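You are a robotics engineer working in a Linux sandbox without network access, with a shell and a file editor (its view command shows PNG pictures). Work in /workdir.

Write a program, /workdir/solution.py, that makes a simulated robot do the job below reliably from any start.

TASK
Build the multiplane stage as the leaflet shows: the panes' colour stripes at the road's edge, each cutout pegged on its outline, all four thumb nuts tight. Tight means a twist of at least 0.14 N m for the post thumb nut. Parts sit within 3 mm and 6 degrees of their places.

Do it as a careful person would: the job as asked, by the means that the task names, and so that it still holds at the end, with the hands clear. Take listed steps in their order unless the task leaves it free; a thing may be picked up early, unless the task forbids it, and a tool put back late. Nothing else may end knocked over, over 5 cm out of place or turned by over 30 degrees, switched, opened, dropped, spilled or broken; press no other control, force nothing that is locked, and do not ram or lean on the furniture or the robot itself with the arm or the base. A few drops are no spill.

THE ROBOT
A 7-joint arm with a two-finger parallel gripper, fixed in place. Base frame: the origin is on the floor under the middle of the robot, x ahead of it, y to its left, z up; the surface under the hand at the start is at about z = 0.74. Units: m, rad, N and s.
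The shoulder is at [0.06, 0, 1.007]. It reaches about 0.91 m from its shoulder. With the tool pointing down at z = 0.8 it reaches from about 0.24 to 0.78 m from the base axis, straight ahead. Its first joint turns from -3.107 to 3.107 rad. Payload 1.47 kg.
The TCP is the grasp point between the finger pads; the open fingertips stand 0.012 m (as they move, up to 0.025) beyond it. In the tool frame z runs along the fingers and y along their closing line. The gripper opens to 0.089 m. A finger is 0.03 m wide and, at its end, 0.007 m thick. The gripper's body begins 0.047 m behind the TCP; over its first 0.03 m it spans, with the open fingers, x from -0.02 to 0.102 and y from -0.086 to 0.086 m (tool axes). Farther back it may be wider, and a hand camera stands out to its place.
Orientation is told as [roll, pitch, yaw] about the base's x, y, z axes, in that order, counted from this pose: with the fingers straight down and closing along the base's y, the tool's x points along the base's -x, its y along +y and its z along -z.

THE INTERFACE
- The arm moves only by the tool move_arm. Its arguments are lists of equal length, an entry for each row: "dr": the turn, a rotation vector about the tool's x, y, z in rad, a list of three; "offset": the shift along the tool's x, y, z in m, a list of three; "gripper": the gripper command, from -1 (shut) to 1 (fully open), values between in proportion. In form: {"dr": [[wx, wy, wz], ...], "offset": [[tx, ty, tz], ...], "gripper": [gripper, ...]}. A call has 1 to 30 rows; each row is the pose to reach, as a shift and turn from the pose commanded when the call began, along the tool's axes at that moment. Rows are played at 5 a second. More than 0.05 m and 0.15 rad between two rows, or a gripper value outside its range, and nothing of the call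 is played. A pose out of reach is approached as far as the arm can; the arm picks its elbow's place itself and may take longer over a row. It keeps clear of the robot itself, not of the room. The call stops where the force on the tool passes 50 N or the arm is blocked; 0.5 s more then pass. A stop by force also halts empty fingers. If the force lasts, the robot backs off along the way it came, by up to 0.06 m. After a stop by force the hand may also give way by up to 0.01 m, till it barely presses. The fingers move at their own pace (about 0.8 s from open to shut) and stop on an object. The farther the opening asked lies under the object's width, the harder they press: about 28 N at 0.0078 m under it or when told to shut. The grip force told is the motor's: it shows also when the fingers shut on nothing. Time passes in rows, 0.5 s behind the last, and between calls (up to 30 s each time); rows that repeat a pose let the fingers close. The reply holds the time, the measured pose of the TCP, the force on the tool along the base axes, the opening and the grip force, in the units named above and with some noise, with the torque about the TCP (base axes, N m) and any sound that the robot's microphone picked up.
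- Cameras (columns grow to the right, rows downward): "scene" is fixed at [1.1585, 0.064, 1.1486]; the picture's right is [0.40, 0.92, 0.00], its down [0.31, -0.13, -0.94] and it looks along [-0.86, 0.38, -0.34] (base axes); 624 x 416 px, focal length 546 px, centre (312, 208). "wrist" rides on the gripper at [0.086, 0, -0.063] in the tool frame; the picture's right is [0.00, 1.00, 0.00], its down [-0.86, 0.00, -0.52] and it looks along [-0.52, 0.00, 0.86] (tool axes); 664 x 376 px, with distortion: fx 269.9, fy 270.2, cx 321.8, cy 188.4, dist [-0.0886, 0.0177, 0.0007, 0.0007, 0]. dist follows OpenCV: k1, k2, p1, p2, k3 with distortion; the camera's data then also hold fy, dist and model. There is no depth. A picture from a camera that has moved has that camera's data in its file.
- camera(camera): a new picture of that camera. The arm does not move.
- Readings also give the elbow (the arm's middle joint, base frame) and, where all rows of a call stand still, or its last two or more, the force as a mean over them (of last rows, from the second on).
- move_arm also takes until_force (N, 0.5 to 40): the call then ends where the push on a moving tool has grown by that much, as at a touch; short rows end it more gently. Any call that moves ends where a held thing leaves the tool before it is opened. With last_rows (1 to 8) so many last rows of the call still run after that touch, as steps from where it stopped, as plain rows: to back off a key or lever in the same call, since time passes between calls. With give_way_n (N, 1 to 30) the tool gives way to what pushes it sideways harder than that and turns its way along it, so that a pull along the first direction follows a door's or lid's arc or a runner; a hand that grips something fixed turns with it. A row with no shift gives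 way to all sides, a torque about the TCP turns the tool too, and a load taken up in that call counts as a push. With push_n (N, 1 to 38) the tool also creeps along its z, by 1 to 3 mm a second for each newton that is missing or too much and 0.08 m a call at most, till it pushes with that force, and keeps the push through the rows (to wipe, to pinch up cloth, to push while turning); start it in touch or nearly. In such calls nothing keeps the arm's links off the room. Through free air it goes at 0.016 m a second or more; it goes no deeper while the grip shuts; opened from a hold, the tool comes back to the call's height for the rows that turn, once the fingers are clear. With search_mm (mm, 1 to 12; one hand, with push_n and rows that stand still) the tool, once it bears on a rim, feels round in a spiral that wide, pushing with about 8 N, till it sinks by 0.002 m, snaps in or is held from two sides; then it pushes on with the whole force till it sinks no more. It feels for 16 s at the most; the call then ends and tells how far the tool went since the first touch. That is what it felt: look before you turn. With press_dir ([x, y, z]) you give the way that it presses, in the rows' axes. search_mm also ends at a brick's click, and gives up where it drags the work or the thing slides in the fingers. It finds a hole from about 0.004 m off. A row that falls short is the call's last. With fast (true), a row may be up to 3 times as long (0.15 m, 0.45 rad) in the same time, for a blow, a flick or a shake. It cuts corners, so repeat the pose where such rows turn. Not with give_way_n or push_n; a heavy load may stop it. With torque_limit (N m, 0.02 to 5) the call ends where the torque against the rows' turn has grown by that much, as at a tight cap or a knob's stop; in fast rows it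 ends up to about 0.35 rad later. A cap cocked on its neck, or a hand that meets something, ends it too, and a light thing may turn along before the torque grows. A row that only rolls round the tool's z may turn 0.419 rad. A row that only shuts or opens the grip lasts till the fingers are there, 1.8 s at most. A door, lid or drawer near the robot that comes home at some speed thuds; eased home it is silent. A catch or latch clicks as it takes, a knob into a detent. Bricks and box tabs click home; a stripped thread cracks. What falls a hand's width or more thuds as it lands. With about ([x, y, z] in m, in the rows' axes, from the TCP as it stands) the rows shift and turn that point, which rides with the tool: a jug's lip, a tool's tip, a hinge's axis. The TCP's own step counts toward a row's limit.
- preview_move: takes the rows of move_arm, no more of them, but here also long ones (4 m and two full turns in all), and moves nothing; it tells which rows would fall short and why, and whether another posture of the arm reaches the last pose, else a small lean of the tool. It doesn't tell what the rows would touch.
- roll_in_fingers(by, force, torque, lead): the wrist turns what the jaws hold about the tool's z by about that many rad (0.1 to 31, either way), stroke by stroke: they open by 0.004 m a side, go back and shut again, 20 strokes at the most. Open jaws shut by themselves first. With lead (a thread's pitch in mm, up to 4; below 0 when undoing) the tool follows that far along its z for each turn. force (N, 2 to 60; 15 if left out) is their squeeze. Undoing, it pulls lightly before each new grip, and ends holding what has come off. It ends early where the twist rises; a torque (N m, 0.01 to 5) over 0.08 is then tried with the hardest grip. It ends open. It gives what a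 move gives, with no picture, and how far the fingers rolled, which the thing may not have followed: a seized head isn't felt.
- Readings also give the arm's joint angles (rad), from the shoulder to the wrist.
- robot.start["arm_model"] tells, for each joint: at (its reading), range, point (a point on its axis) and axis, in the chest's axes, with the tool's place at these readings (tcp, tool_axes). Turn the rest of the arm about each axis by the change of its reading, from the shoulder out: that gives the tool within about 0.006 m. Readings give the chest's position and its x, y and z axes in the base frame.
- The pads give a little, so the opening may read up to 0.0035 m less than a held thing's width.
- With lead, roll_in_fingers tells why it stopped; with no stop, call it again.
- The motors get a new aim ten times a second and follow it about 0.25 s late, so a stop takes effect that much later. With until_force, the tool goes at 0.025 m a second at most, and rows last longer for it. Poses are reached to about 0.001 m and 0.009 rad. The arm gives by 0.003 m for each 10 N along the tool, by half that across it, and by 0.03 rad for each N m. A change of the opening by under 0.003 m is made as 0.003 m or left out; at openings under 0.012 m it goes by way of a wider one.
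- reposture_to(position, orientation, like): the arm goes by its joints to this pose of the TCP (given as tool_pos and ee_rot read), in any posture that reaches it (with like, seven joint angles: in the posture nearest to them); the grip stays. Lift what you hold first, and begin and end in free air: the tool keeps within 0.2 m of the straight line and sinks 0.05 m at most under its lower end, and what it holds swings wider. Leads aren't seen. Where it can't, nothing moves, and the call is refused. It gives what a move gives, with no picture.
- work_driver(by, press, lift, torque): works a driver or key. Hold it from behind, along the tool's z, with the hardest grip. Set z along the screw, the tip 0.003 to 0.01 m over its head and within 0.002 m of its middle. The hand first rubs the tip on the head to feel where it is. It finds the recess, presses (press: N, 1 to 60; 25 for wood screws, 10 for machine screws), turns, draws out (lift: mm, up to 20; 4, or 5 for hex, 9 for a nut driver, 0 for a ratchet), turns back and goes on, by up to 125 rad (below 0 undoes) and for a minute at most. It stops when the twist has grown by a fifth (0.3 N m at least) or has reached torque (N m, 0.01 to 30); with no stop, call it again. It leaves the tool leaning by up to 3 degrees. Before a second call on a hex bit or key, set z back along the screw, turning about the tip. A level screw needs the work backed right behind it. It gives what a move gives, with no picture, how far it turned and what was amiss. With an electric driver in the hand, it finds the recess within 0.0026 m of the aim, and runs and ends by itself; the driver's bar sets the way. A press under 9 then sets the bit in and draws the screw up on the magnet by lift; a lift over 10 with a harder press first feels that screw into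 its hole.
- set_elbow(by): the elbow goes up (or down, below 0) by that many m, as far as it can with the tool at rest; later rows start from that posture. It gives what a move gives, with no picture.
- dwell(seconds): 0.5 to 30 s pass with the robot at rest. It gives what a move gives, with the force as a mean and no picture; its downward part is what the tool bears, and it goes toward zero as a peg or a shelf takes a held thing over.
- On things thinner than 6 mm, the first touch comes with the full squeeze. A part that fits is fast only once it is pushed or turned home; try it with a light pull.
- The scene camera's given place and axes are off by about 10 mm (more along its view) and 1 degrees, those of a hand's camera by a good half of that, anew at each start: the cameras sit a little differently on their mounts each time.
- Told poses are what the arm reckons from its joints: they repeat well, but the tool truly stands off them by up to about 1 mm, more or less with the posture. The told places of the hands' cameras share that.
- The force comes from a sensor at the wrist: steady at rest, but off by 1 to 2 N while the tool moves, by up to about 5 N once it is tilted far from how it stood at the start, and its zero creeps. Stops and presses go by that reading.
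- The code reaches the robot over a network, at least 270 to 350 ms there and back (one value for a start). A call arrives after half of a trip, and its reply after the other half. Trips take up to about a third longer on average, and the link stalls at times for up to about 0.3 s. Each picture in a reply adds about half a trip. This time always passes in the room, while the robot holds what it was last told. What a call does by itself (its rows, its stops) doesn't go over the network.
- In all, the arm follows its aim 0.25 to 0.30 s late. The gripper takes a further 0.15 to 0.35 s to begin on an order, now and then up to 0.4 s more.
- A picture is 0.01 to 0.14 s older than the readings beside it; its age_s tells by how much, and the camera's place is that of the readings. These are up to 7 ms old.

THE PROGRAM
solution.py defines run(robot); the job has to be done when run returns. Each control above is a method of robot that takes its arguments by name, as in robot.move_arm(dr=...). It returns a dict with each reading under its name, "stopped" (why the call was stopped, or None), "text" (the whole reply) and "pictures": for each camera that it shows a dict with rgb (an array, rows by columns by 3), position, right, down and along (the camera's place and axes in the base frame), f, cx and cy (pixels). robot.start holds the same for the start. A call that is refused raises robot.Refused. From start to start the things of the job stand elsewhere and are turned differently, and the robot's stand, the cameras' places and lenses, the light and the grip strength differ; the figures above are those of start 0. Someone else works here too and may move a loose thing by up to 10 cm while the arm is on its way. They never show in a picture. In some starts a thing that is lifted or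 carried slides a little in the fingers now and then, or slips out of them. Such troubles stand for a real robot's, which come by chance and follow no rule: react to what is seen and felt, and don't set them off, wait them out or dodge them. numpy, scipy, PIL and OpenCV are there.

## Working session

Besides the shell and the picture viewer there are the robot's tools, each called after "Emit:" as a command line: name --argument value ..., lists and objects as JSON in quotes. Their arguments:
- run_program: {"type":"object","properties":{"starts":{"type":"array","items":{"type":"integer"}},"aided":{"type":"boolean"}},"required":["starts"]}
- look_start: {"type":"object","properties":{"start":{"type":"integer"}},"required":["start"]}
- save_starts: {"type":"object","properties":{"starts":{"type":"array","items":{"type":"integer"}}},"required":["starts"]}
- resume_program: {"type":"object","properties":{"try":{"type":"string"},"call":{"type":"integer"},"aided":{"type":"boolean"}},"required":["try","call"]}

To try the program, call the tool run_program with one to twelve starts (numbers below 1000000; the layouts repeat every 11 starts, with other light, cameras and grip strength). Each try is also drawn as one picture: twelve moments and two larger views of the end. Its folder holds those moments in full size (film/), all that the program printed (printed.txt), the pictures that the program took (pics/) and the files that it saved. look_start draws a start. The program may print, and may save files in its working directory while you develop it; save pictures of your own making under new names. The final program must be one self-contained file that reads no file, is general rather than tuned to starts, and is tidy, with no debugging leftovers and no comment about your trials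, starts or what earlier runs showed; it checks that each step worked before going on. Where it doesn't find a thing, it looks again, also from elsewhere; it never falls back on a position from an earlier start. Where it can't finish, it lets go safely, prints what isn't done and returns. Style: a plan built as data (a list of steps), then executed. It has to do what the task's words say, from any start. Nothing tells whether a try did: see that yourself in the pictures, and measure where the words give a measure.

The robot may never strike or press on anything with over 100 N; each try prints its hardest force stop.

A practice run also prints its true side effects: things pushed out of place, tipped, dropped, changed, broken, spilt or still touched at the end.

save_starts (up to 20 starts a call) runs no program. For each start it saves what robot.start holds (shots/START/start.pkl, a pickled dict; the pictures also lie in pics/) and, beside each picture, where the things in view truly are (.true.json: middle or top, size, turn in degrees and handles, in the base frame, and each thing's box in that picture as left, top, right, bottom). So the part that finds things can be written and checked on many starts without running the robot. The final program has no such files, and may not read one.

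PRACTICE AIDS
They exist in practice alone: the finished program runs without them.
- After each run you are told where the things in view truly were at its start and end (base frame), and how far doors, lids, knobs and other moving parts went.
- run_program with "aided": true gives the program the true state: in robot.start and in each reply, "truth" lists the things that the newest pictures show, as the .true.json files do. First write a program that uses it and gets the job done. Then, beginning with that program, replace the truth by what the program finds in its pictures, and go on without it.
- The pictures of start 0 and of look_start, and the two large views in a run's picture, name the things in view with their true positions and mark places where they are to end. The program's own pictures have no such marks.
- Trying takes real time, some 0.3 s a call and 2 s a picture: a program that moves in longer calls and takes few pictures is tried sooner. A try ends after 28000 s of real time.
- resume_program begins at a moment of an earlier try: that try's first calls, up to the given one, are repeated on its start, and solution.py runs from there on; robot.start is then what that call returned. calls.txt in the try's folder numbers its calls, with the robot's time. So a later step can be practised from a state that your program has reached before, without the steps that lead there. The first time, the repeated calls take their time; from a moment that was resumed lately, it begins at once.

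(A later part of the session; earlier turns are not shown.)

```bash
cd /workdir; cat src/70_build.py
```

```text
# ---------------------------------------------------------------- building

HOVER = 3 * MM
TIGHT, TWIST, PITCH, LEAST_TURN, SWEEP = 0.14, 0.22, 1.0, 27.0, 0.031
ATTEMPTS, FETCHES = 10, 7


def guide_points(shape):
    """The holes or pegs by which a part finds its seat."""
    if shape.kind == "cutout":
        return np.c_[shape.pegs * MM, np.full(2, -shape.height)]
    xs, ys = {"pane": (POST_X, POST_Y), "riser": (0, POST_Y), "nut": (0, 0)}[shape.kind]
    return np.array([(x * MM, y * MM, -shape.height) for x in (-xs, xs) for y in (-ys, ys)])


def probes(shape):
    """Offsets from its seat at which to offer a part, till it goes in."""
    turns = [flat(0, 0, 0, turn * DEG) for turn in (12, -12, 24, -24) if shape.hides_pegs]
    return [np.eye(4)] * 2 + turns + [flat(*xy, 0) for xy in circle(0, 0, 1.4 * MM, count=6)[[0, 3, 1, 4, 2, 5]]]


def is_in_seat(shape, T, seat):
    """Whether a part at T sits in a seat; a nut may still be on its way down the thread."""
    error, folds = difference(T, seat), 0 if shape.hides_pegs else shape.folds
    if shape.kind == "nut":
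        return np.hypot(*error[:2]) < 2.7 * MM and -2 * MM < error[2] < 9 * MM and tilt_of(T) < 0.2
    return np.linalg.norm(error[:3]) < 2.7 * MM and tilt_of(T) < 4 * DEG and abs(wrap(folds * (yaw_of(T) - yaw_of(seat)))) <= folds * 5 * DEG


def twist_reached(stop):
    """The twist at which the rolling of a nut ended, from the reason given."""
    figure = re.search(r"about ([\d.]+) N m", stop)
    return float(figure[1]) if figure else TWIST * ("rose to the torque" in stop)


class Builder(Scout):
    """Carries out the steps of the plan."""

    def __init__(self, robot):
        super().__init__(robot)
        self.remaining, self.grip, self.turned = list(PLAN), None, 0.0

    # ---- taking and letting go

    def reach_for(self, part, grip):
        """Brings the open fingers round a part, looking at it twice on the way in; returns the grip as it then is."""
        arm, name, views = self.arm, part.shape.name, []
        arm.width = min(FULL_OPENING, grip.opening)
        self.travel(self.aloft(nudged(grip.tool, STANDOFF * grip.way_in + 0.05 * grip.lift), grip.lift))
        for standoff in (STANDOFF, 0.025):
            views.append(arm.look())
            self.refit(part, views)
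            grip = grip_for(grip.way, part.T)
            if Site(self.world, part, part.T, UNDER_WAY).taking(grip) == np.inf:
                raise Rethink(f"the {name} lies otherwise than it seemed")
            self.go(nudged(grip.tool, standoff * grip.way_in), step=0.025)
        if arm.slide(grip.tool[:3, 3] - arm.aim[:3, 3], 4, 4 * MM):
            short = (arm.T[:3, 3] - grip.tool[:3, 3]) @ grip.way_in
            log("approach stopped", short * 1000)
            self.go(nudged(arm.aim, (MM if short < 1.5 * MM else STANDOFF) * grip.way_in), step=0.02)
            if short >= 1.5 * MM:
                self.lose(part, "has something in the way of the fingers")
        return grip

    def take(self, part, grip):
        """Picks a part up and sees how it sits in the fingers."""
        arm = self.arm
        log("TAKE", part.shape.name, inv(self.world.stage) @ part.T, grip)
        self.world.failures.append((part.T[:3, 3], grip.way))
        grip = self.reach_for(part, grip)
        miss = inv(arm.T) @ grip.tool
        arm.set_opening(0)
        log("gripped", arm.opening, grip.width, difference(miss, np.eye(4)) * 1000)
        if not -4.5 * MM < arm.opening - grip.width < 3 * MM:
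            arm.set_opening(min(FULL_OPENING, max(grip.opening, arm.opening + 4 * MM)))
            self.go(nudged(arm.aim, STANDOFF * grip.way_in), step=0.02)
            self.lose(part, "was not gripped as meant")
        holds = [nudged(miss @ hold, (0, -miss[1, 3], 0)) for hold in grip.holds]
        self.held, self.hold, self.grip = part, holds[0], grip
        self.go(raised(arm.aim, 6 * MM), step=3 * MM)
        self.rise(grip.lift)
        self.refit_hold(arm.look(), holds)

    def let_go(self):
        """Opens the fingers a little and draws them away upwards."""
        arm, part = self.arm, self.held
        part.T = arm.T @ self.hold
        arm.set_opening(min(FULL_OPENING, arm.opening + MM + RELEASE_GAP))
        self.held = None
        self.go(nudged(arm.aim, 0.02 * upward(arm.aim)), step=5 * MM)
        self.rise()

    def lower(self, by, force, step):
        """Lowers the load till it bears on something; tells whether it does."""
        arm = self.arm
        bottom = arm.aim[2, 3] - by
        while arm.aim[2, 3] > bottom + 0.5 * MM:
            before = arm.T[2, 3]
            stopped = arm.slide((0, 0, bottom - arm.aim[2, 3]), force, step)
            log("lower", stopped, (arm.T[2, 3] - bottom) * 1000, np.array(arm.reading["ft_force"]), arm.reading["ft_torque"])
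            self.check_load(stopped and "left the tool" in arm.reading["text"])
            if not stopped or before - arm.T[2, 3] < 0.5 * MM:
                return stopped
        return False

    def put_down(self, T, insist=False):
        """Sets the load down at a pose on the table; tells whether it did. Unless it insists, it
        gives up a place where the load meets something too soon."""
        arm = self.arm
        log("PUT DOWN", inv(self.world.stage) @ T)
        self.travel(raised(T, 0.035) @ inv(self.hold))
        self.refit_hold(arm.look(), [self.hold])
        self.go(raised(T, 0.03) @ inv(self.hold), step=0.01)
        self.lower(0.022, 3, 5 * MM) or self.lower(0.013, 2, 1.5 * MM)
        height = (arm.T @ self.hold)[2, 3] - T[2, 3]
        log("put down at", height * 1000)
        if height > 7 * MM and not insist:
            return False
        self.go(raised(arm.aim, 0.5 * MM))
        self.let_go()
        return True

    # ---- moving a part to where it can be taken better

    def outlook(self, part):
        """The step in which a part will be built in, and the world as it will be by then."""
        index = [step.part for step in self.remaining].index(part.shape.name)
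        return self.remaining[index], self.world.after(self.remaining[:index])

    def fetch(self, part):
        """Moves a part to a place from which it can be taken to its seat, or turns it nearer to face up."""
        grip = choose_grip(self.world, part)[1]
        if not grip:
            return self.make_room(part)
        place = choose_rest(self.world, part, grip, grip.holds[0], *self.outlook(part))
        if place is None:
            self.world.failures.append((part.T[:3, 3], grip.way))
            raise Rethink(f"there's no place to set the {part.shape.name} down")
        self.take(part, grip)
        self.set_aside(place)

    def set_aside(self, place=None):
        """Sets the load down at the place or, if that won't do, at another, and sees how it has come to lie."""
        world, part = self.world, self.held
        for last_try in (False, False, False, True):
            if place is None or Site(world, part, place, UNDER_WAY).lowering(place @ inv(self.hold), self.grip.width, 0) == np.inf:
                place = choose_rest(world, part, self.grip, self.hold, *self.outlook(part))
            place = part.T if place is None else place
            with suppress(Rethink):
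                self.put_down(place, insist=last_try)
            if not self.held:
                return self.review(part)
            world.block(place, part.shape)
            place = None
        raise Trouble(f"there's no place to set the {part.shape.name} down")

    def review(self, part):
        """Sees how a part that was just let go has come to lie. A disc that was let go tipped and
        stands level has its pegs across the axis that it was tipped about."""
        shape, released = part.shape, resting(part.shape, part.T)
        fit = self.inspect(shape, landed(shape, released), part)
        if not fit:
            self.lose(part, "isn't where it was set down")
        part.T = resting(shape, fit.T)
        if shape.hides_pegs:
            stands_level = tilt_of(part.T) < 0.2 and abs(tilt_of(released) - DISC_TIP) < 0.1
            if stands_level:
                part.T = flat(*part.T[:3, 3], yaw_of(released) + np.pi / 2)
            part.pegs_known = stands_level or 0.2 < tilt_of(part.T) < FALLEN

    def make_room(self, part):
        """Moves away the nearest of the loose things that hem a part in."""
        near = cKDTree(part.points)
        gaps = {other: near.query(other.points)[0].min() for other in self.world.loose if other is not part and other.shape.kind != "pane"}
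        for other in sorted(gaps, key=gaps.get):
            if gaps[other] < 0.05 and choose_grip(self.world, other)[1]:
                return self.fetch(other)
        raise Trouble(f"there's no way to grip the {part.shape.name}")

    def clear_the_way(self):
        """Fetches the parts for later steps that lie on others, or that the growing stage would keep the hand from."""
        world = self.world
        for part in world.loose:
            step, later = self.outlook(part)
            if step is not self.remaining[0] and part.shape.kind != "pane":
                hemmed_in = np.linalg.norm(part.T[:2, 3] - world.stage[:2, 3]) < 0.2 and not choose_grip(later, part, step, limit=EASY)[1]
                if (hemmed_in or world.is_perched(part)) and choose_grip(world, part)[1]:
                    self.fetch(part)

    # ---- seating

    def support(self, step, view):
        """The stage's frame as the step's part finds it: a cutout goes by the pane that it stands on."""
        self.follow_stage(view)
        if SHAPES[step.part].kind != "cutout":
            return self.world.stage
        pane = [part for part in self.world.built if part.shape.kind == "pane"][-1]
        over = [part for part in self.world.built if part.seat[2, 3] > pane.seat[2, 3]]
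        fit = fit_edges(pane.shape.edges, pane.T, [self.masked(view, over)], (MM, MM, 0.3 * MM, 0.002, 0.002, 0.01), (4, 3, 2, 2))
        log("pane", fit.score, difference(fit.T, pane.T) * 1000)
        return raised(fit.T, -pane.seat[2, 3])

    def insert(self, step):
        """Lowers the load into its seat, feeling round for it if need be; returns the seat."""
        arm, part, world = self.arm, self.held, self.world
        shape, entry, width = part.shape, entry_of(step), arm.opening
        site = Site(world, part, world.stage @ seat_of(step), UNDER_WAY)
        cost, yaw = site.seating(self.hold, width, entry)
        if cost == np.inf:
            raise Rethink(f"the {shape.name} can't be seated as it is held")
        seat = seat_of(step) @ flat(0, 0, 0, yaw)
        log("INSERT", step, cost)
        self.travel(raised(world.stage @ seat, entry + 0.012) @ inv(self.hold))
        for probe in probes(shape):
            view = arm.look()
            self.refit_hold(view, [self.hold])
            goal = self.support(step, view) @ seat @ probe
            if Site(world, part, goal, UNDER_WAY).lowering(goal @ inv(self.hold), width, entry) == np.inf:
                log("probe skipped")
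                continue
            hover = raised(goal, entry + HOVER) @ inv(self.hold)
            self.go(hover, step=0.01)
            error = arm.settle(hover, apply(self.hold, guide_points(shape)), 0.5 * MM if shape.kind == "nut" else 0.7 * MM, 4)
            log("settled", error * 1000)
            if self.press_home(shape, goal, entry):
                return seat
            self.go(raised(hover, 3 * MM), step=0.01)
        raise Trouble(f"the {shape.name} would not go into its seat")

    def press_home(self, shape, goal, entry):
        """Lowers the load from just over its entry; tells whether it got down to the goal."""
        def height():
            return (self.arm.T @ self.hold)[2, 3] - goal[2, 3]

        if shape.kind == "nut":
            return self.lower(HOVER + 4 * MM, 2, MM)
        self.lower(HOVER + 7 * MM, 1.5 if shape.kind == "pane" else 2, MM)
        log("entered", (height() - entry) * 1000)
        if height() > entry - 2.5 * MM:
            return False
        if height() > 7 * MM:
            self.lower(height() - 4 * MM, 5, 4 * MM)
        if height() > -0.5 * MM:
            self.lower(height() + 2.5 * MM, 4, 1.5 * MM)
        log("home", difference(self.arm.T @ self.hold, goal) * 1000)
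        return height() < 2.2 * MM

    def screw_down(self, nut, tool, seat):
        """Turns a nut that stands on its post down till it is tight, beginning at this tool pose.
        The fingers sweep all round, so their tips stay over whatever stands near the post."""
        arm = self.arm
        around = self.world.obstacles(seat[:3, 3], nut)
        distance = np.linalg.norm(around[:, :2] - seat[:2, 3], axis=1)
        floor = around[(distance > 8 * MM) & (distance < SWEEP), 2].max() + 1.8 * MM + SWEEP * np.sin(tilt_of(tool))
        travel = min(nut.T[2, 3] - seat[2, 3], tool[2, 3] - tip_reach(2 * NUT_RADIUS * MM) - floor)
        log("SCREW", (nut.T[2, 3] - seat[2, 3]) * 1000, travel * 1000, tilt_of(tool) / DEG)
        sunk, per_radian = min(travel, 0), PITCH * MM / (2 * np.pi)
        for _ in range(6):
            if arm.width:
                goal = raised(tool, -sunk) @ flat(0, 0, 0, yaw_of(inv(tool) @ arm.T))
                self.go(raised(goal, 3 * MM), goal, step=0.01)
            lead = PITCH * float(np.clip((travel - sunk) / (13 * per_radian), 0.05, 1))
            reply = arm.adopt(arm.robot.roll_in_fingers(by=13, force=15, torque=TWIST, lead=lead))
            arm.width, self.turned = arm.opening, self.turned + reply["fingers rolled"]
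            sunk = min(travel, sunk + reply["fingers rolled"] * per_radian)
            log("roll", difference(arm.T, tool)[:3] * 1000, tilt_of(inv(tool) @ arm.T) / DEG, arm.opening, reply["fingers rolled"], reply["stopped"])
            if arm.opening < 2 * NUT_RADIUS * MM + 3 * MM:
                self.lose(nut, "has left its post")
            if twist_reached(reply["stopped"] or "") >= 1.2 * TIGHT:
                break
        else:
            self.lose(nut, "doesn't get tight")
        if self.turned < LEAST_TURN:
            self.lose(nut, "sticks on its thread")

    def check_seat(self, part, seat):
        """Draws the hand away, and counts the part as built in if it is seen in its seat."""
        world, shape = self.world, part.shape
        self.rise()
        view = self.masked(self.arm.look(), [other for other in world.built if other.seat[2, 3] >= seat[2, 3] - MM])
        fit = sighting(shape, world.stage @ seat, [view], (1.5 * MM, 1.5 * MM, 0.7 * MM, 0.01, 0.01, 0.04), (5, 4, 3, 2, 2))
        log("seated?", shape.name, fit.merit, fit.score, difference(inv(world.stage) @ fit.T, seat) * 1000)
        if fit.merit < DOUBTFUL and fit.score < CLEAR or not is_in_seat(shape, fit.T, world.stage @ seat):
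            self.lose(part, "isn't seen in its seat")
        self.build_in(part, fit.T, seat)

    def build_in(self, part, T, seat):
        seen = inv(self.world.stage) @ T
        part.seat = flat(*seen[:2, 3], seat[2, 3], yaw_of(seen))
        self.world.move_stage(self.world.stage)

    def finish(self, part, step):
        """Ends a step whose part was found in its seat: a nut there is never lifted, only tightened."""
        world = self.world
        log("FINISH", step)
        if part.shape.kind != "nut":
            return self.build_in(part, part.T, seat_of(step))
        grip = choose_grip(world, part, step)[1]
        if not grip:
            raise Trouble("the thumb nut on its post can't be reached")
        self.arm.width = grip.width + 0.012
        self.travel(raised(grip.tool, 0.03))
        self.follow_stage(self.arm.look())
        seat = world.stage @ seat_of(step)
        self.screw_down(part, nudged(grip.tool, (seat[:3, 3] - part.T[:3, 3]) * (1, 1, 0)), seat)
        self.check_seat(part, seat_of(step))

    def bring(self, part, grip, step):
        """Takes a part to its seat and leaves it there; a nut is tightened."""
        arm = self.arm
        self.take(part, grip)
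        seat = self.insert(step)
        if part.shape.kind == "nut":
            part.T, self.turned = arm.T @ self.hold, 0.0
            self.go(raised(arm.aim, 0.7 * MM))
            self.held = None
            self.screw_down(part, arm.aim, self.world.stage @ seat)
        else:
            self.let_go()
        self.check_seat(part, seat)

    # ---- steps

    def install(self, step):
        """Brings a part to its seat, by way of better places and postures if need be."""
        world = self.world
        for fetched in range(FETCHES):
            parts = [part for part in world.loose if part.shape.name == step.part]
            if not parts:
                raise Trouble(f"no {step.part} was found")
            for part in parts:
                if is_in_seat(part.shape, part.T, world.stage @ seat_of(step)):
                    return self.finish(part, step)
            parts = [part for part in parts if world.is_perched(part)] or parts
            (cost, grip), part = min(((choose_grip(world, part, step, limit=12), part) for part in parts), key=lambda choice: choice[0][0])
            log("STEP", step, cost)
            if grip and part.pegs_known and (cost < EASY or fetched or not choose_grip(world, part, limit=cost - 4)[1]):
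                return self.bring(part, grip, step)
            self.fetch(part)
        raise Trouble(f"the {step.part} can't be taken to its seat")

    def carry_out(self, step):
        """Does a step. After any trouble it frees the hand, takes stock and tries again."""
        trouble, self.turned = None, 0.0
        for _ in range(ATTEMPTS):
            try:
                if self.held:
                    self.set_aside()
                if trouble and not isinstance(trouble, Rethink):
                    self.rise()
                    self.arm.width = FULL_OPENING
                    self.survey()
                if trouble or len(self.remaining) == len(PLAN):
                    self.clear_the_way()
                self.install(step)
                return self.remaining.pop(0)
            except Trouble as new:
                trouble = new
                log("TROUBLE", new)
        raise trouble

    def withdraw(self):
        """Sets down what is still held and takes the hand clear."""
        try:
            if self.held:
                self.put_down(self.held.T, insist=True)
            self.rise()
            self.arm.width = FULL_OPENING
            self.go(drawn_in(raised(self.arm.aim, 0.06)))
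        except Trouble as trouble:
            print(f"The hand could not be taken clear: {trouble}.")


def run(robot):
    builder = Builder(robot)
    dev_start(builder)  # dev
    try:
        builder.first_survey()
        for step in PLAN:
            builder.carry_out(step)
        print("The stage is built and its four nuts are tight.")
    except Trouble as trouble:
        print(f"Stopped, because {trouble}. Not done: {', '.join(step.part for step in builder.remaining)}.")
    builder.withdraw()
    dev_end(builder)  # dev
```

```bash
cd /workdir; cat src/60_scout.py src/40_world.py
```

```text
# ---------------------------------------------------------------- getting about and looking

# Rounds of places on the stage to look at, each with the hand's turn; the later ones only when a part is missing.
SURVEY = [([(0, .03), (-.27, .03), (-.28, -.12), (-.05, -.12), (.17, -.12), (.39, -.12), (.29, .03)], -90),
          ([(.45, 0), (.4, -.2), (.13, -.2), (.1, .02), (-.1, .02), (-.13, -.2), (-.4, -.2), (-.45, 0)], -130)]
WATCHED_MIDDLE, WATCHED_SIZE = flat(0, -0.07, 0), (1.25, 0.6)
# How a load may have slid between the pads: mm along the tool's x and z, and its turn.
SLIDES = [(0, 0, 0), (0, 4, 0), (4, 0, 0), (-4, 0, 0), (0, 0, 0.12), (0, 0, -0.12), (0, 3, 0.3), (0, 3, -0.3)]


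class Scout:
    """Takes the hand about over the table, and keeps the world as its camera sees it."""

    def __init__(self, robot):
        self.arm, self.world = Arm(robot), World(None)
        self.held = self.hold = None

    def headroom(self, T):
        """How far the hand and its load are, at a tool pose, over the height at which they clear everything."""
        low = lowest(T, hand_boxes(self.arm.width))
        return (min(low, lowest(T @ self.hold, self.held.shape.bounds)) if self.held else low) - self.world.clear_height

    def aloft(self, T, direction=UP):
        return drawn_in(nudged(T, direction * max(0, -self.headroom(T)) / max(direction[2], 0.4)))

    def check_load(self, stop=None):
        """Notes it when the load has left the fingers."""
        if self.held and stop:
            self.arm.wait()
        if self.held and self.arm.opening < 3 * MM:
            part, self.held = self.held, None
            self.lose(part, "slipped out of the fingers")

    def lose(self, part, how):
        self.world.parts.remove(part)
        raise Trouble(f"the {part.shape.name} {how}")

    def go(self, *goals, **options):
        stop = self.arm.move(*goals, **options)
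        self.check_load(stop)
        if stop:
            raise (Rethink if stop == FELL_SHORT else Trouble)(stop)

    def rise(self, direction=UP, step=0.025):
        if self.headroom(self.arm.aim) < -3 * MM:
            self.go(self.aloft(self.arm.aim, direction), step=step)

    def travel(self, goal):
        """Goes up, over everything, and down to the goal."""
        self.rise()
        over = self.aloft(goal)
        for last_try in (False, True):
            try:
                self.go(*map(self.aloft, between(self.arm.aim, over, self.hold[:3, 3] if self.held else (0, 0, 0))), step=0.048)
                break
            except Rethink:
                if last_try:
                    raise
            finally:
                self.arm.straighten()
        if np.linalg.norm(difference(self.arm.aim, goal)) > 1.5 * MM:
            self.go(goal, step=0.02)

    def look_from(self, T):
        """A view from this tool pose, or from as near to it as the arm gets."""
        with suppress(Rethink):
            self.travel(T)
        return self.arm.look()

    def look_at(self, point, yaw, distance=0.3, lean=20 * DEG):
        return self.look_from(self.aloft(overlook(point, yaw, lean, distance)))

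    def look_closely(self, shape, T, yaw):
        """A slanting view of a shape that may lie at T, from as near as the things about it allow."""
        point, boxes = shape.middle(T), hand_boxes(self.arm.width) + [[-0.015], [0.015]]
        things = np.vstack([self.world.obstacles(point), apply(raised(T, 0.01), shape.body)])
        for distance in np.arange(0.14 + shape.radius, 0.4, 0.02):
            tool = overlook(point, yaw, -15 * DEG, distance)
            if self.headroom(tool) > 0 or not self.world.intrusion(tool, boxes) and all(
                    gap_to(raised(tool, by), boxes, things) == ROOM for by in (0, 0.03, 0.06)):
                return self.look_from(tool)
        return self.look_at(point, yaw)

    def masked(self, view, parts, without=None):
        """The view without what the load and these parts hide."""
        if self.held and self.held is not without:
            view = view.hidden_by(view.tool @ self.hold, self.held.shape.boxes)
        for part in parts:
            if part is not without and part is not self.held:
                view = view.hidden_by(part.T, part.shape.boxes)
        return view

    def find_stage(self):
        """Finds the stage's base, first where the pictures at hand show it and then all round."""
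        base, arm = SHAPES["base"], self.arm
        hints = [place for view in (View(arm.robot.start["pictures"]["scene"]), arm.first_view)
                 for place in Search([view], flat(*view.on_level(view.centre, STAGE_Z)), (1.2, 1.2)).find(base, -UP, MAT_Z, 1)]
        places = [T[:3, 3] for _, T in sorted(hints, key=lambda place: -place[0])]
        places += [apply(flat(*SHOULDER[:2], STAGE_Z, angle * DEG), (0.55, 0, 0)) for angle in (80, 40, 0, -40, -80, -120, 120)]
        for place in places:
            view = self.look_at(place, bearing(place) - np.pi)
            for score, T in Search([view], flat(*place), (0.8, 0.8)).find(base, -UP, MAT_Z, 1):
                log("stage hint", score, T)
                if score > 0.28:
                    views = [self.look_at(T[:3, 3], bearing(T[:3, 3]) + turn * DEG, 0.23, lean * DEG)
                             for turn, lean in ((90, 20), (135, -10), (225, -10), (270, 20))]
                    if self.calibrate(T, views + [view], (16, 16, 12, 12, 8, 6, 4, 3, 2, 2, 2)):
                        return views
        raise Trouble("the stage's base was not found")

    def calibrate(self, T, views, reaches):
        """Fits the base, and with it the camera's mount; tells whether that worked."""
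        fit = fit_edges(SHAPES["base"].edges, T, views, (0.02, 0.02, 3 * MM, 0.001, 0.001, 0.1), reaches,
                        eye_sigma=[6 * MM] * 3 + [0.012] * 3)
        log("calibrate", fit.score, fit.T, difference(self.arm.eye, np.eye(4)) * 1000)
        if fit.score > DOUBTFUL:
            self.world.move_stage(fit.T)
        else:
            self.arm.eye[:] = np.eye(4)
        return fit.score > DOUBTFUL

    def look_round(self, places, turn):
        stage = self.world.stage
        return [self.look_at(apply(stage, (x, y, 0)), yaw_of(stage) + turn * DEG) for x, y in places]

    def first_survey(self):
        """Finds the stage, sets the camera's mount and brightness right, and finds the parts."""
        self.arm.unwind()
        close_views = self.find_stage()
        views = self.look_round(*SURVEY[0])
        if not self.calibrate(self.world.stage, close_views + views, (4, 3, 2, 2, 2)):
            raise Trouble("the stage's base was lost from sight")
        chart = Chart(views, self.world.stage @ flat(0, -0.065, MAT_Z - STAGE_Z), (0.66, 0.27))
        self.arm.gain = float(sum(PALETTE["mat"][0]) / np.median(chart.colours[chart.shown], axis=0).sum())
        for view in views:
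            view.image = view.image * self.arm.gain
        self.find_parts(views, tidy=True)

    def survey(self):
        """Finds the stage again, sees which loose parts still lie where they did, and finds the others."""
        views = self.look_round(*SURVEY[0])
        self.relocate_stage(views)
        for part in self.world.loose:
            near = [self.masked(view, self.world.parts, part) for view in best_views(views, part.T[:3, 3], 3)]
            fit = sighting(part.shape, part.T, near, (2 * MM, 2 * MM, MM, 0.03, 0.03, 0.04), (4, 3, 2, 2))
            if fit.merit > DOUBTFUL or fit.score > CLEAR:
                part.T = resting(part.shape, fit.T)
            elif fit.count > 10:
                log("gone", part.shape.name, fit.merit, fit.score)
                self.world.parts.remove(part)
        self.find_parts(views, tidy=False)

    def find_parts(self, views, tidy):
        """Picks the missing parts out of the views, and looks from elsewhere for those that aren't in them."""
        world = self.world
        for places, turn in [([], 0)] + SURVEY[1:]:
            views = views + self.look_round(places, turn)
            search = Search([self.masked(view, world.built) for view in views], world.stage @ WATCHED_MIDDLE, WATCHED_SIZE)
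            world.chart_ground(search)
            for shape in sorted(world.missing, key=lambda shape: -shape.radius):
                self.hunt(search, shape, tidy and not places)
            if not world.missing:
                break
        log("missing", [shape.name for shape in world.missing])
        world.chart_ground(search)

    def hunt(self, search, shape, tidy):
        """Adds the missing parts of a shape to the world. On a tidy table they lie face up, and a
        clear fit is enough; otherwise each likely place is looked at closely."""
        world, tried = self.world, []
        for fit in candidates(search, shape, shape.face_up if tidy else shape.downs, world.grounds(shape, not tidy),
                              lambda T: world.could_lie(shape, T, world.parts) and not overlaps(shape, T, [part for part, _ in tried])):
            log("found", shape.name, fit.merit, inv(world.stage) @ fit.T)
            seen = fit if tidy and fit.merit > CLEAR - 0.08 else self.inspect(shape, fit.T)
            if seen and (seen is fit or seen.merit > CLEAR):
                world.parts.append(Part(shape, resting(shape, seen.T)))
            else:
                tried.append((Part(shape, fit.T), seen))
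            if not world.missing[shape] or len(tried) == 3:
                break
        for seen in sorted((seen for _, seen in tried if seen), key=lambda seen: -seen.merit):
            if world.missing[shape] and not overlaps(shape, seen.T, world.parts):
                world.parts.append(Part(shape, resting(shape, seen.T)))

    def inspect(self, shape, guess, without=None):
        """Looks from three sides at a part that may lie any way up about the guess; returns its fit, or None."""
        world, middle, others = self.world, shape.middle(guess), self.world.besides(without)
        yaws = sorted(bearing(middle) - np.array([60, 180, 300]) * DEG, reverse=wrist_pose(self.arm.aim)[1] < 0)
        views = [self.masked(self.look_closely(shape, guess, yaw), others) for yaw in yaws]
        search = Search(views, flat(*middle), [2 * shape.radius + 0.13] * 2)
        fit = scrutinise(search, shape, guess, world.grounds(shape, True), lambda T: world.could_lie(shape, T, others))
        log("INSPECT", shape.name, *([fit.merit, fit.score, marks_seen(shape, fit.T, views), inv(world.stage) @ fit.T] if fit else []))
        return fit if fit and fit.merit > DOUBTFUL else None

    def fit_stage(self, T, views, sigma, reaches):
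        """Fits the base near T, through what is built on it."""
        built = [Part(part.shape, T @ part.seat) for part in self.world.built]
        return fit_edges(SHAPES["base"].edges, T, [self.masked(view, built) for view in views],
                         (sigma, sigma, 0.3 * MM, 0.001, 0.001, 5 * sigma), reaches)

    def follow_stage(self, view):
        """Takes up a small shift of the stage."""
        stage = self.world.stage
        fit = self.fit_stage(stage, [view], 1.5 * MM, (4, 3, 2, 2))
        log("stage", fit.score, fit.count, difference(fit.T, stage) * 1000)
        if fit.score < 0.3:
            raise Trouble("the stage isn't where it was")
        self.world.move_stage(fit.T)

    def relocate_stage(self, views):
        """Finds the stage again, wherever it may have been pushed."""
        stage = self.world.stage
        guesses = [stage] + [T for _, T in Search(views, stage, (0.55, 0.55)).find(SHAPES["base"], -UP, MAT_Z, 3)]
        views = best_views(views, stage[:3, 3], 4)
        fits = [self.fit_stage(self.fit_stage(T, views, 8 * MM, (8, 6, 4, 3)).T, views, 2 * MM, (3, 2, 2)) for T in guesses]
        fit = max(fits, key=lambda fit: fit.score)
        log("relocate", [round(fit.score, 2) for fit in fits], difference(fit.T, stage) * 1000)
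        if fit.score < 0.3:
            raise Trouble("the stage was lost from sight")
        self.world.move_stage(fit.T)

    def refit(self, part, views):
        """Fits a loose part in close views. It has to lie about where it was thought to, in the newest too."""
        shape, views = part.shape, [self.masked(view, self.world.parts, part) for view in views]
        fit = sighting(shape, part.T, views, (3 * MM, 3 * MM, 1.5 * MM, 0.04, 0.04, 0.05))
        if fit.count < 10:
            return
        if fit.merit < CLEAR:
            log("refit first", fit.merit, fit.score)
            loose = examine(shape, part.T, views, 12)
            fit = loose if loose.merit > fit.merit + 0.15 else fit
        newest = fit_edges(shape.edges, fit.T, views[-1:], (0.5 * MM,) * 3 + (0.005,) * 3, (2, 2))
        log("refit", shape.name, fit.merit, fit.score, newest.score, difference(fit.T, part.T) * 1000, "tilt", tilt_of(fit.T) / DEG)
        if fit.merit < DOUBTFUL and fit.score < 0.45 or newest.count > 10 and newest.score < 0.28:
            self.lose(part, "isn't where it was")
        part.T = resting(shape, fit.T)

    def refit_hold(self, view, holds):
        """Fits the load in the fingers, which may have slid there from one of the holds. The hand's
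        shadow spoils the colours, so only the edges count."""
        def best(holds, sigma, reaches):
            fits = [fit_edges(self.held.shape.edges, view.tool @ hold, [view], sigma, reaches, axes=view.tool[:3, :3]) for hold in holds]
            return max(fits, key=lambda fit: fit.score * min(1, fit.count / 15))

        fit = best(holds, (0.8 * MM, 0.6 * MM, 0.8 * MM, 0.012, 0.02, 0.012), (5, 4, 3, 2, 2))
        pads = flat(0, 0, tip_reach(self.arm.opening) - 4 * MM)
        slides = [pads @ pose((x * MM, 0, z * MM), (0, turn, 0)) @ inv(pads) @ holds[0] for x, z, turn in SLIDES]
        slid = best(slides[:1 if fit.score > 0.7 else None], (4 * MM, 1.5 * MM, 4 * MM, 0.04, 0.15, 0.04), (10, 8, 6, 4, 3, 2, 2))
        log("hold", fit.score, difference(inv(view.tool) @ fit.T, holds[0]) * 1000, "slid", slid.score, difference(inv(view.tool) @ slid.T, holds[0]) * 1000)
        fit = slid if slid.score > fit.score + 0.12 else fit
        self.hold = inv(view.tool) @ fit.T if fit.score > 0.2 else holds[0]


# ---------------------------------------------------------------- what stands where

STAGE_Z = MAT_Z + PLATE_THICKNESS * MM
BLOCK_HEIGHT = 8 * MM
LEAFLET_FOOT, LEAFLET_LEAN = 0.115, 62 * DEG
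ROOM, LEAST_ROOM = 6 * MM, 1.5 * MM


class Part:
    """A part of the kit. `seat` is its place on the stage once it is built in."""

    def __init__(self, shape, T, seat=None):
        self.shape, self.T, self.seat, self.pegs_known = shape, T, seat, not shape.hides_pegs

    @property
    def points(self):
        return apply(self.T, self.shape.body)


class World:
    """The stage, the parts and the ground, as they were last seen, and where which grips have failed."""

    def __init__(self, stage):
        self.stage, self.parts, self.failures = stage, [], []
        self.ground, self.mat = np.zeros((0, 3)), None

    @property
    def built(self):
        return [part for part in self.parts if part.seat is not None]

    @property
    def loose(self):
        return [part for part in self.parts if part.seat is None]

    @property
    def missing(self):
        return Counter(SHAPES[step.part] for step in PLAN) - Counter(part.shape for part in self.parts)

    @property
    def clear_height(self):
        """The height at which the hand and its load pass over everything."""
        return max([STAGE_Z + POST_HEIGHT * MM] + [apply(part.T, part.shape.hull)[:, 2].max() for part in self.loose]) + 0.03

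    def besides(self, part):
        return [other for other in self.parts if other is not part]

    def move_stage(self, stage):
        self.stage = stage
        for part in self.built:
            part.T = stage @ part.seat

    def chart_ground(self, search):
        """Maps the table, the mat, and the wooden blocks on which panes and cutouts wait."""
        chart = search.chart(MAT_Z)
        green = ndimage.binary_opening(chart.layer("mat") > 100, iterations=3)
        labels = ndimage.label(green)[0]
        cells = np.argwhere(green & (np.bincount(labels.ravel())[labels] > 800))[:, ::-1]
        if len(cells) < 5000:
            raise Trouble("the mat was not found")
        outline = np.rint(cv2.boxPoints(cv2.minAreaRect(cells.astype(np.float32)))).astype(np.int32)
        mat = cv2.fillConvexPoly(np.zeros(green.shape, np.uint8), outline, 1) > 0
        xy = chart.points[..., :2]
        solid = [part.points[:, :2] for part in self.parts if part.shape.kind != "pane"]
        covered = cKDTree(np.vstack(solid + [apply(self.stage, SHAPES["base"].body)[:, :2]])).query(xy)[0] < 5 * MM
        wood = search.chart(MAT_Z + BLOCK_HEIGHT).layer("wood") > 80
        blocks = ndimage.binary_opening(wood & ndimage.binary_erosion(mat, iterations=4) & ~covered, np.ones((2, 2)))
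        self.ground = np.dstack([xy, np.where(mat, MAT_Z, TABLE_Z) + blocks * BLOCK_HEIGHT]).reshape(-1, 3)
        self.mat = cKDTree(xy[ndimage.binary_erosion(mat, iterations=2)])

    def on_mat(self, points):
        return self.mat.query(points[:, :2], distance_upper_bound=CELL)[0] < CELL

    def block(self, T, shape):
        """Notes that something stands where the shape would lie at this pose."""
        self.ground = np.vstack([self.ground, apply(raised(T, 0.01), shape.body)])

    def grounds(self, shape, anywhere):
        """The heights of what a loose part is likely to lie on, or may lie on at all."""
        grounds = [MAT_Z + BLOCK_HEIGHT] if shape.kind == "pane" else [MAT_Z + MM, TABLE_Z + MM]
        if anywhere:
            grounds += [MAT_Z + 0.013, MAT_Z + 0.03] + sorted({part.T[2, 3].round(2) for part in self.built})[-3:]
            grounds += [self.stage[2, 3] + POST_HEIGHT * MM] * (shape.kind != "cutout")
        return grounds

    def could_lie(self, shape, T, others):
        """Whether a part could lie at this pose among the others: not sunk, not afloat, and not in the leaflet."""
        points, leeway = apply(T, shape.body), 5 * MM if shape.kind == "cutout" else 2 * shape.radius
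        height = (points[:, 2] - np.where(self.on_mat(points), MAT_Z, TABLE_Z)).min()
        if height < -6 * MM or self.intrusion(T, shape.bounds) > leeway or overlaps(shape, T, others):
            return False
        if height < BLOCK_HEIGHT + 5 * MM:
            return True
        things = np.vstack([apply(self.stage, SHAPES["base"].body)] + [part.points for part in others])
        return gap_to(T, shape.bounds + [[-3 * MM], [3 * MM]], things) < ROOM

    def is_perched(self, part):
        """Whether a part lies on the stage's base or on another part."""
        points = part.points
        under = np.vstack([apply(self.stage, SHAPES["base"].body)] + [other.points for other in self.besides(part)])
        under = under[under[:, 2] < points[:, 2].mean()]
        return np.mean(cKDTree(under[:, :2]).query(points[:, :2])[0] < 2.5 * MM) > 0.1

    def after(self, steps):
        """The world as it will be when these steps are done."""
        world, names = copy.copy(self), [step.part for step in steps]
        world.parts = self.built + [part for part in self.loose
                                    if names.count(part.shape.name) < sum(other.shape is part.shape for other in self.loose)]
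        for step in steps:
            world.parts.append(Part(SHAPES[step.part], self.stage @ seat_of(step), seat_of(step)))
        return world

    def intrusion(self, T, boxes=BODY_BOXES):
        """How far boxes that ride with the pose reach into the room where the leaflet may lean."""
        wall = self.stage @ pose((0, LEAFLET_FOOT, 0), (LEAFLET_LEAN, 0, 0))
        return max(0.0, -lowest(inv(wall) @ T, boxes))

    def obstacles(self, near, without=None):
        """Points on all that stands about a place."""
        points = [self.ground[np.abs(self.ground[:, :2] - near[:2]).max(1) < 0.15],
                  apply(self.stage, SHAPES["base"].body)] + [part.points for part in self.besides(without)]
        points = np.vstack(points)
        return points[np.linalg.norm(points[:, :2] - near[:2], axis=1) < 0.36]


def gap_to(T, boxes, points):
    """How near boxes that ride with the pose come to the points, up to ROOM."""
    local = apply(inv(T), points[points[:, 2] > lowest(T, boxes) - ROOM])
    local = local[((local > boxes[:, 0].min(0) - ROOM) & (local < boxes[:, 1].max(0) + ROOM)).all(1), None]
    outside = np.maximum(boxes[:, 0] - local, local - boxes[:, 1])
    return np.linalg.norm(np.maximum(outside, 0), axis=2).min(initial=ROOM)


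def hand_gap(poses, opening, points, under):
    """How near the hand comes to the points at any of the poses. What stays so far under the fingers doesn't count for them."""
    fingers, gap = finger_boxes(opening), ROOM
    for T in poses:
        gap = min(gap, gap_to(T, fingers, points[points[:, 2] > lowest(T, fingers) - under]), gap_to(T, BODY_BOXES, points))
        if gap == 0:
            break
    return gap
```

```bash
cd /workdir; cat src/50_grips.py src/22_plan.py
```

```text
# ---------------------------------------------------------------- choosing grips

RELEASE_GAP, STANDOFF, DEEPEST_DROP = 7 * MM, 0.04, 7 * MM
EASY, UNTURNED, UNDER_WAY, DISC_TIP, STEEPEST = 5.0, 20.0, 0.1, 21 * DEG, 66.5 * DEG
Way = namedtuple("Way", "grasp flip lean depth gap shift skew roll level", defaults=[0, 0, False])


class Grip:
    """A way to take a part that lies face up at T. `tool` is the tool's pose for it, `opening` that
    of the fingers on their way in, and `holds` are the poses that the part may then have in the
    tool: skewed fingers turn it into line as they shut."""

    way_in = lift = UP

    def __init__(self, way, T):
        grasp, lean, roll = way.grasp, way.lean, way.roll
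        self.way, self.width = way, grasp.width
        self.opening = grasp.width / np.cos(way.skew) + 0.034 * abs(np.tan(way.skew)) + way.depth * abs(np.sin(roll)) + way.gap
        from_corner = min(FINGER_WIDTH / 2, 0.3 * way.depth / max(abs(np.sin(lean)), 1e-6))
        contact = np.array([np.sign(lean) * (from_corner - FINGER_WIDTH / 2) + way.shift, 0, tip_reach(grasp.width)])
        sunk = (way.depth - (from_corner + np.sign(lean) * way.shift) * abs(np.sin(lean))
                - (grasp.width / 2 + 7 * MM) * abs(np.sin(roll)))
        frame = flat(*(apply(T, grasp.point) - apply(flat(0, 0, 0, yaw_of(T)), grasp.point)), yaw_of(T)) if way.level else T
        yaw = grasp.angle + (way.flip - 0.5) * np.pi
        self.tool, *aligned = (frame @ pose(grasp.point - sunk * UP - axes @ contact, axes) for axes in (
            tool_axes(yaw + way.skew, lean, roll), tool_axes(yaw, lean, roll), tool_axes(yaw, lean)))
        self.holds = [inv(tool) @ T for tool in aligned[:2 if roll else 1]]

    def lying(self, part, hold):
        """How the part is to be set down on the plane z = 0. A cutout stays tipped as it is, and a
        disc is tipped so that it falls over its pegs and shows their line."""
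        shape = part.shape
        if shape.hides_pegs:
            line = 0 if part.pegs_known else np.arctan2(hold[1, 1], hold[1, 0])
            return shape.lying(slanted([DISC_TIP / DEG], [line / DEG - 90])[0])
        return shape.lying(-part.T[2, :3] if shape.kind == "cutout" else -UP)


class TurningGrip(Grip):
    """A way to take a part by a handle, however it lies, so as to set it down nearer to face up."""

    def __init__(self, way, T):
        handle = way.grasp
        closing = T[:3, :3] @ handle.axis * (1 - 2 * way.flip)
        axes = tool_axes(np.arctan2(-closing[0], closing[1]), way.lean, np.arcsin(closing[2]))
        self.way, self.width, self.opening = way, handle.width, handle.width + way.gap
        self.tool = pose(apply(T, handle.point) - axes @ (way.shift, 0, tip_reach(handle.width) - way.depth), axes)
        self.holds = [inv(self.tool) @ T]

    def best_rest(self, shape, T, hold):
        """The cheapest (cost, direction that points down, drop) with which to let go of what was taken from T."""
        costs, downs = map(np.array, zip(*shape.rests, (UNTURNED, -T[2, :3])))
        in_tool = downs @ hold[:3, :3].T
        hand = (hand_boxes(self.width + RELEASE_GAP) * in_tool[:, None, None]).max(2).sum(2).max(1)
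        drops = np.maximum(hand + 1.7 * MM - (in_tool @ apply(hold, shape.hull).T).max(1), 0)
        leans = np.arccos(np.clip(in_tool[:, 2], -1, 1))
        costs = costs + drops / (2.5 * MM) + (leans / (50 * DEG)) ** 2 + 50 * ((drops > DEEPEST_DROP) | (leans > STEEPEST))
        return costs.min(), downs[costs.argmin()], drops[costs.argmin()]

    def lying(self, part, hold):
        _, down, drop = self.best_rest(part.shape, part.T, hold)
        return raised(part.shape.lying(down), drop)


def grip_for(way, T):
    return (TurningGrip if isinstance(way.grasp, Handle) else Grip)(way, T)


@cache
def ways_to_grip(shape, fetching):
    """The ways to grip a shape that lies face up, as (cost, way). A part that is only fetched to a
    better place may be taken more steeply and askew."""
    leans = {"riser": [0, 10, 20, 30], "pane": [0, 10, 20], "cutout": [0, 10, 20, 30, 40], "nut": [0, 5, 8, 11]}[shape.kind]
    lean_cost = 1 / 2 if shape.kind == "nut" and not fetching else 1 / 12
    depths = {1.0: 0, 0.68: 3.0 if shape.kind == "pane" else 1.5}
    shifts, skews, rolls, levels = [0], [0], [0], [False]
    if fetching:
        leans = [0, 10, 20, 30, 40, 47, 54, 60]
        if shape.kind == "nut":
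            depths, shifts = {1.4: 0, 1.0: 0.3}, [0, 8, -8]
        elif shape.kind == "pane":
            skews = [0, 10, -10, 20, -20]
        elif shape.kind == "riser":
            depths, skews, rolls = {1.2: 0, 1.0: 0.5}, [0, 15, -15, 30, -30, 45, -45], [0, 10, -10, 20, -20]
        else:
            depths, levels = {2.0: 0.5, 1.6: 0.5, 1.3: 0.5, 1.0: 0, 0.72: 1.5}, [False, True]
    ways = []
    for grasp, flip, lean, depth, gap, shift, skew, roll, level in itertools.product(
            shape.grasps, (0, 1), leans + [-lean for lean in leans[1:5]], depths, (12, 7), shifts, skews, rolls, levels):
        cost = (grasp.cost / (3 if fetching else 1) + abs(lean) * lean_cost + (lean / 40) ** 2 + 0.2 * (lean < 0) + depths[depth]
                + 0.1 * (gap < 12) + abs(shift) / 8 + abs(skew) * shape.radius / 0.9 + abs(roll) / 3 + level * (1 + 3 * (depth < 1.2)))
        ways.append((cost, Way(grasp, flip, lean * DEG, grasp.depth * depth, gap * MM, shift * MM, skew * DEG, roll * DEG, level)))
    return ways


def ways_to_turn(shape, T):
    """The ways to grip a shape at T by its handles, as (cost, way). Steep fingers touch it with a corner of their pads."""
    ways = []
    for handle in shape.handles:
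        slope = abs(T[2, :3] @ handle.axis)
        for flip, lean, depth, shift in itertools.product((0, 1), (0, 15, 30, 40, 50, 58, 65, -15, -28, -37), (14, 9, 5, 3),
                                                          (0, 6, -6, 10, -10, 12.5, -12.5)) if slope < 0.67 else []:
            grip = TurningGrip(Way(handle, flip, lean * DEG, depth * MM, 12 * MM, shift * MM), T)
            if lowest(grip.tool, finger_boxes(grip.width)) > TABLE_Z:
                cost = handle.cost + 2 * slope + (lean / 50) ** 2 + 4.5 / depth + (shift / 11) ** 2 + grip.best_rest(shape, T, grip.holds[0])[0]
                ways += [(cost, grip.way), (cost + 0.1, grip.way._replace(gap=7 * MM))] * int(cost < 50)
    return ways


class Site:
    """The surroundings of a place, with what it costs to work there. Plans keep the whole of
    their margins; work under way may use up most of them."""

    def __init__(self, world, part, T, margin=1.0):
        self.world, self.part, self.shape, self.T, self.margin, self.known = world, part, part.shape, T, margin, {}

    @cached_property
    def others(self):
        return self.world.obstacles(self.T[:3, 3], self.part)

    @cached_property
    def everything(self):
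        return np.vstack([self.others, apply(self.T, self.shape.body)])

    @cached_property
    def overhead(self):
        return self.others[self.others[:, 2] > apply(self.T, self.shape.hull)[:, 2].max() + 8 * MM]

    def gap(self, poses, opening, points):
        return hand_gap(poses, opening, points, 1.2 * MM * self.margin)

    def crowding(self, gap):
        return np.inf if gap < LEAST_ROOM * self.margin else 4 * (1 - gap / ROOM) ** 2 + (1 - gap / ROOM)

    def strain(self, tool):
        """The cost of a tool pose near the end of the arm's range, or near the leaflet."""
        spare, twist = wrist_pose(tool)
        if spare < 3 * MM * self.margin or abs(twist) > 2.85 - 0.3 * self.margin or -tool[2, 2] < np.cos(STEEPEST) - 0.1 * (1 - self.margin):
            return np.inf
        swing = 2.5 * np.clip(wrist_swing(tool) - 1.2, 0, 1) if spare > 0.06 else 0
        return max(0, 1 - spare / 0.015) + max(0, abs(twist) - 2.0) + 0.05 * abs(twist) + swing + 200 * self.world.intrusion(tool)

    def taking(self, grip):
        """The cost of taking the part with a grip; also settles its way in and the direction of its lift."""
        tool, back = grip.tool, -grip.tool[:3, 2]

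        def entering(direction):
            return self.crowding(self.gap([nudged(tool, by * direction) for by in (0, 0.01, 0.025, STANDOFF)], grip.opening, self.everything))

        def lifting(direction):
            shifts = [6 * MM * UP + by * direction for by in (0, 0.015, 0.03, 0.05, 0.08)]
            return self.crowding(min(
                self.gap([tool] + [nudged(tool, shift) for shift in shifts], grip.width, self.others),
                self.gap([nudged(tool, STANDOFF * grip.way_in + by * direction) for by in (0.02, 0.045)], grip.opening, self.others),
                *(gap_to(nudged(self.T, shift), self.shape.bounds, self.overhead) for shift in shifts)))

        cost = self.strain(tool)
        if cost == np.inf or self.crowding(self.gap([tool], grip.opening, self.everything)) == np.inf:
            return np.inf
        extra, _, grip.way_in = min((entering(way) + 0.3 * k, k, way) for k, way in enumerate((back, upward(tool))))
        more, _, grip.lift = min((lifting(way), k, way) for k, way in enumerate((UP, back)))
        return cost + extra + more

    def lowering(self, tool, width, entry):
        """The cost of lowering the tool to a pose from over the entry height, and of opening it there."""
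        key = (np.round(tool, 3) + 0.0).tobytes()
            cost = self.strain(tool) + self.strain(raised(tool, entry + 5 * MM))
            if cost < np.inf:
                way_down = [raised(tool, by) for by in (0, 0.008, 0.02, 0.035, 0.055)]
                cost += self.crowding(min(self.gap(way_down, width + RELEASE_GAP, self.others), self.gap([tool], width, self.others)))
            self.known[key] = cost

    def seating(self, hold, width, entry):
        """The cheapest (cost, yaw) at which the part, held at `hold`, goes into its seat here."""
        folds = self.shape.folds or 24
        return min((self.lowering(self.T @ flat(0, 0, 0, yaw) @ inv(hold), width, entry), yaw)
                   for yaw in 2 * np.pi * np.arange(folds) / folds)


def choose_grip(world, part, step=None, T=None, limit=np.inf, seat=None):
    """The cheapest (cost, grip) that takes a part from T to its seat for the step; without a step,
    one that only fetches or turns it."""
    site, best = Site(world, part, part.T if T is None else T), (limit, None)
    seat = seat or step and Site(world, part, world.stage @ seat_of(step))
    ways = ways_to_grip(part.shape, step is None) if tilt_of(site.T) < FALLEN else []
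    if step is None and tilt_of(site.T) > 0.45:
        ways = ways + ways_to_turn(part.shape, site.T)
    if step and part.shape.kind == "nut" and can_reach(raised(seat.T, 0.038) @ pose(turn=FINGERS_DOWN), 3 * MM, np.pi):
        ways = [(cost, way) for cost, way in ways if not way.lean]
    for cost, way in sorted(ways, key=lambda way: way[0]):
        if cost >= best[0]:
            break
        cost += sum(0.7 + 2.5 * (failed.flip == way.flip and abs(failed.lean - way.lean) < 0.2) for place, failed in world.failures
                    if failed.grasp is way.grasp and np.linalg.norm(place - site.T[:3, 3]) < 0.02)
        grip = grip_for(way, site.T)
        cost += site.taking(grip)
        if step and cost < best[0]:
            cost += seat.seating(grip.holds[0], grip.width, entry_of(step))[0]
        if cost < best[0]:
            best = cost, grip
    return best


def resting_places(world, part, lying):
    """Poses at which a part could be set down for a new grip: a pane on the tips of the posts,
    beside its holes, and other parts on the open mat, with more room if they may fall over."""
    shape = part.shape
    if shape.kind == "pane":
        return [world.stage @ flat(x, 0, POST_HEIGHT * MM + shape.height, yaw) for yaw in (0, np.pi) for x in (-0.012, 0.012)]
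    lying, unsteady = nudged(lying, -shape.middle(lying) * (1, 1, 0)), tilt_of(part.T) > FALLEN
    things = [world.ground[world.ground[:, 2] > MAT_Z + MM], apply(world.stage, SHAPES["base"].body)]
    things += [world.ground[world.ground[:, 2] < MAT_Z - MM]] * int(unsteady) + [other.points for other in world.besides(part)]
    things, places = cKDTree(np.vstack(things)[:, :2]), []
    middles = world.mat.data[::11]
    for middle in middles[things.query(middles)[0] > 17 * MM]:
        for turn in np.arange(0, 360 / (shape.folds or 360) if abs(lying[2, 2]) > 0.99 else 360, 45) * DEG:
            T = flat(*middle, MAT_Z, yaw_of(world.stage) + turn) @ lying
            footprint = apply(T, shape.body[::7])
            room = things.query(footprint[:, :2])[0].min()
            if room > 7 * MM and world.on_mat(footprint).all():
                places.append((np.linalg.norm(middle - world.stage[:2, 3]) - 12 * min(room, 0.045 if unsteady else 0.025), T))
    return [T for _, T in sorted(places, key=lambda place: place[0])]


def landed(shape, T):
    """About how a part comes to lie that is let go at T."""
    if (0.6 if shape.kind == "cutout" else 0.1) < tilt_of(T) < 1.25:
        return flat(*shape.middle(T)[:2], MAT_Z + shape.height, yaw_of(T))
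    return resting(shape, T)


def choose_rest(world, part, grip, hold, step, later):
    """Where to set down a part that is held at `hold`, so that in the world `later` it can be taken
    to its seat or, failing that, be turned further."""
    seat, best, passed = Site(later, part, later.stage @ seat_of(step)), (np.inf, None), []
    for T in resting_places(world, part, grip.lying(part, hold)):
        if any(np.linalg.norm(T[:3, 3] - other[:3, 3]) < 0.025 and np.abs(T - other).max() < 0.3 for other in passed):
            continue
        cost, yaw = Site(world, part, T).seating(hold, grip.width, 0)
        if cost < EASY:
            passed.append(T)
            T = T @ flat(0, 0, 0, yaw)
            then = landed(part.shape, T)
            if tilt_of(then) < FALLEN:
                cost, patience = cost + choose_grip(later, part, step, then, min(best[0], 2 * EASY), seat)[0], 6
            else:
                cost, patience = cost + choose_grip(world, part, None, then, UNTURNED)[0], 0.25
            best = min(best, (cost, T), key=lambda place: place[0])
            if best[0] < 1 + len(passed) / patience or len(passed) > 60:
                break
    return best[1]


# ---------------------------------------------------------------- the plan (mm)
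# Each step names a part and the place of its upper face on the stage, in the leaflet's order.

Step = namedtuple("Step", "part x y z")
PLAN = [
    Step("tall riser", POST_X, 0, 30),
    Step("tall riser", -POST_X, 0, 30),
    Step("blue pane", 0, 0, 33),
    Step("sun", *OUTLINES["blue"]["sun"], 41),
    Step("cloud", *OUTLINES["blue"]["cloud"], 41),
    Step("medium riser", POST_X, 0, 57),
    Step("medium riser", -POST_X, 0, 57),
    Step("green pane", 0, 0, 60),
    Step("tree", *OUTLINES["green"]["tree"], 68),
    Step("house", *OUTLINES["green"]["house"], 68),
    Step("low riser", POST_X, 0, 78),
    Step("low riser", -POST_X, 0, 78),
    Step("purple pane", 0, 0, 81),
    Step("ramp", *OUTLINES["purple"]["ramp"], 89),
    Step("cat", *OUTLINES["purple"]["cat"], 89),
    Step("thumb nut", -POST_X, -POST_Y, 94),
    Step("thumb nut", POST_X, POST_Y, 94),
    Step("thumb nut", -POST_X, POST_Y, 94),
    Step("thumb nut", POST_X, -POST_Y, 94),
]


def seat_of(step):
    return flat(step.x * MM, step.y * MM, step.z * MM)


def entry_of(step):
    """How far over its seat a part meets the posts or the pane."""
    shape = SHAPES[step.part]
    return PEG_LENGTH * MM if shape.kind == "cutout" else (POST_HEIGHT - step.z) * MM + shape.height
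```

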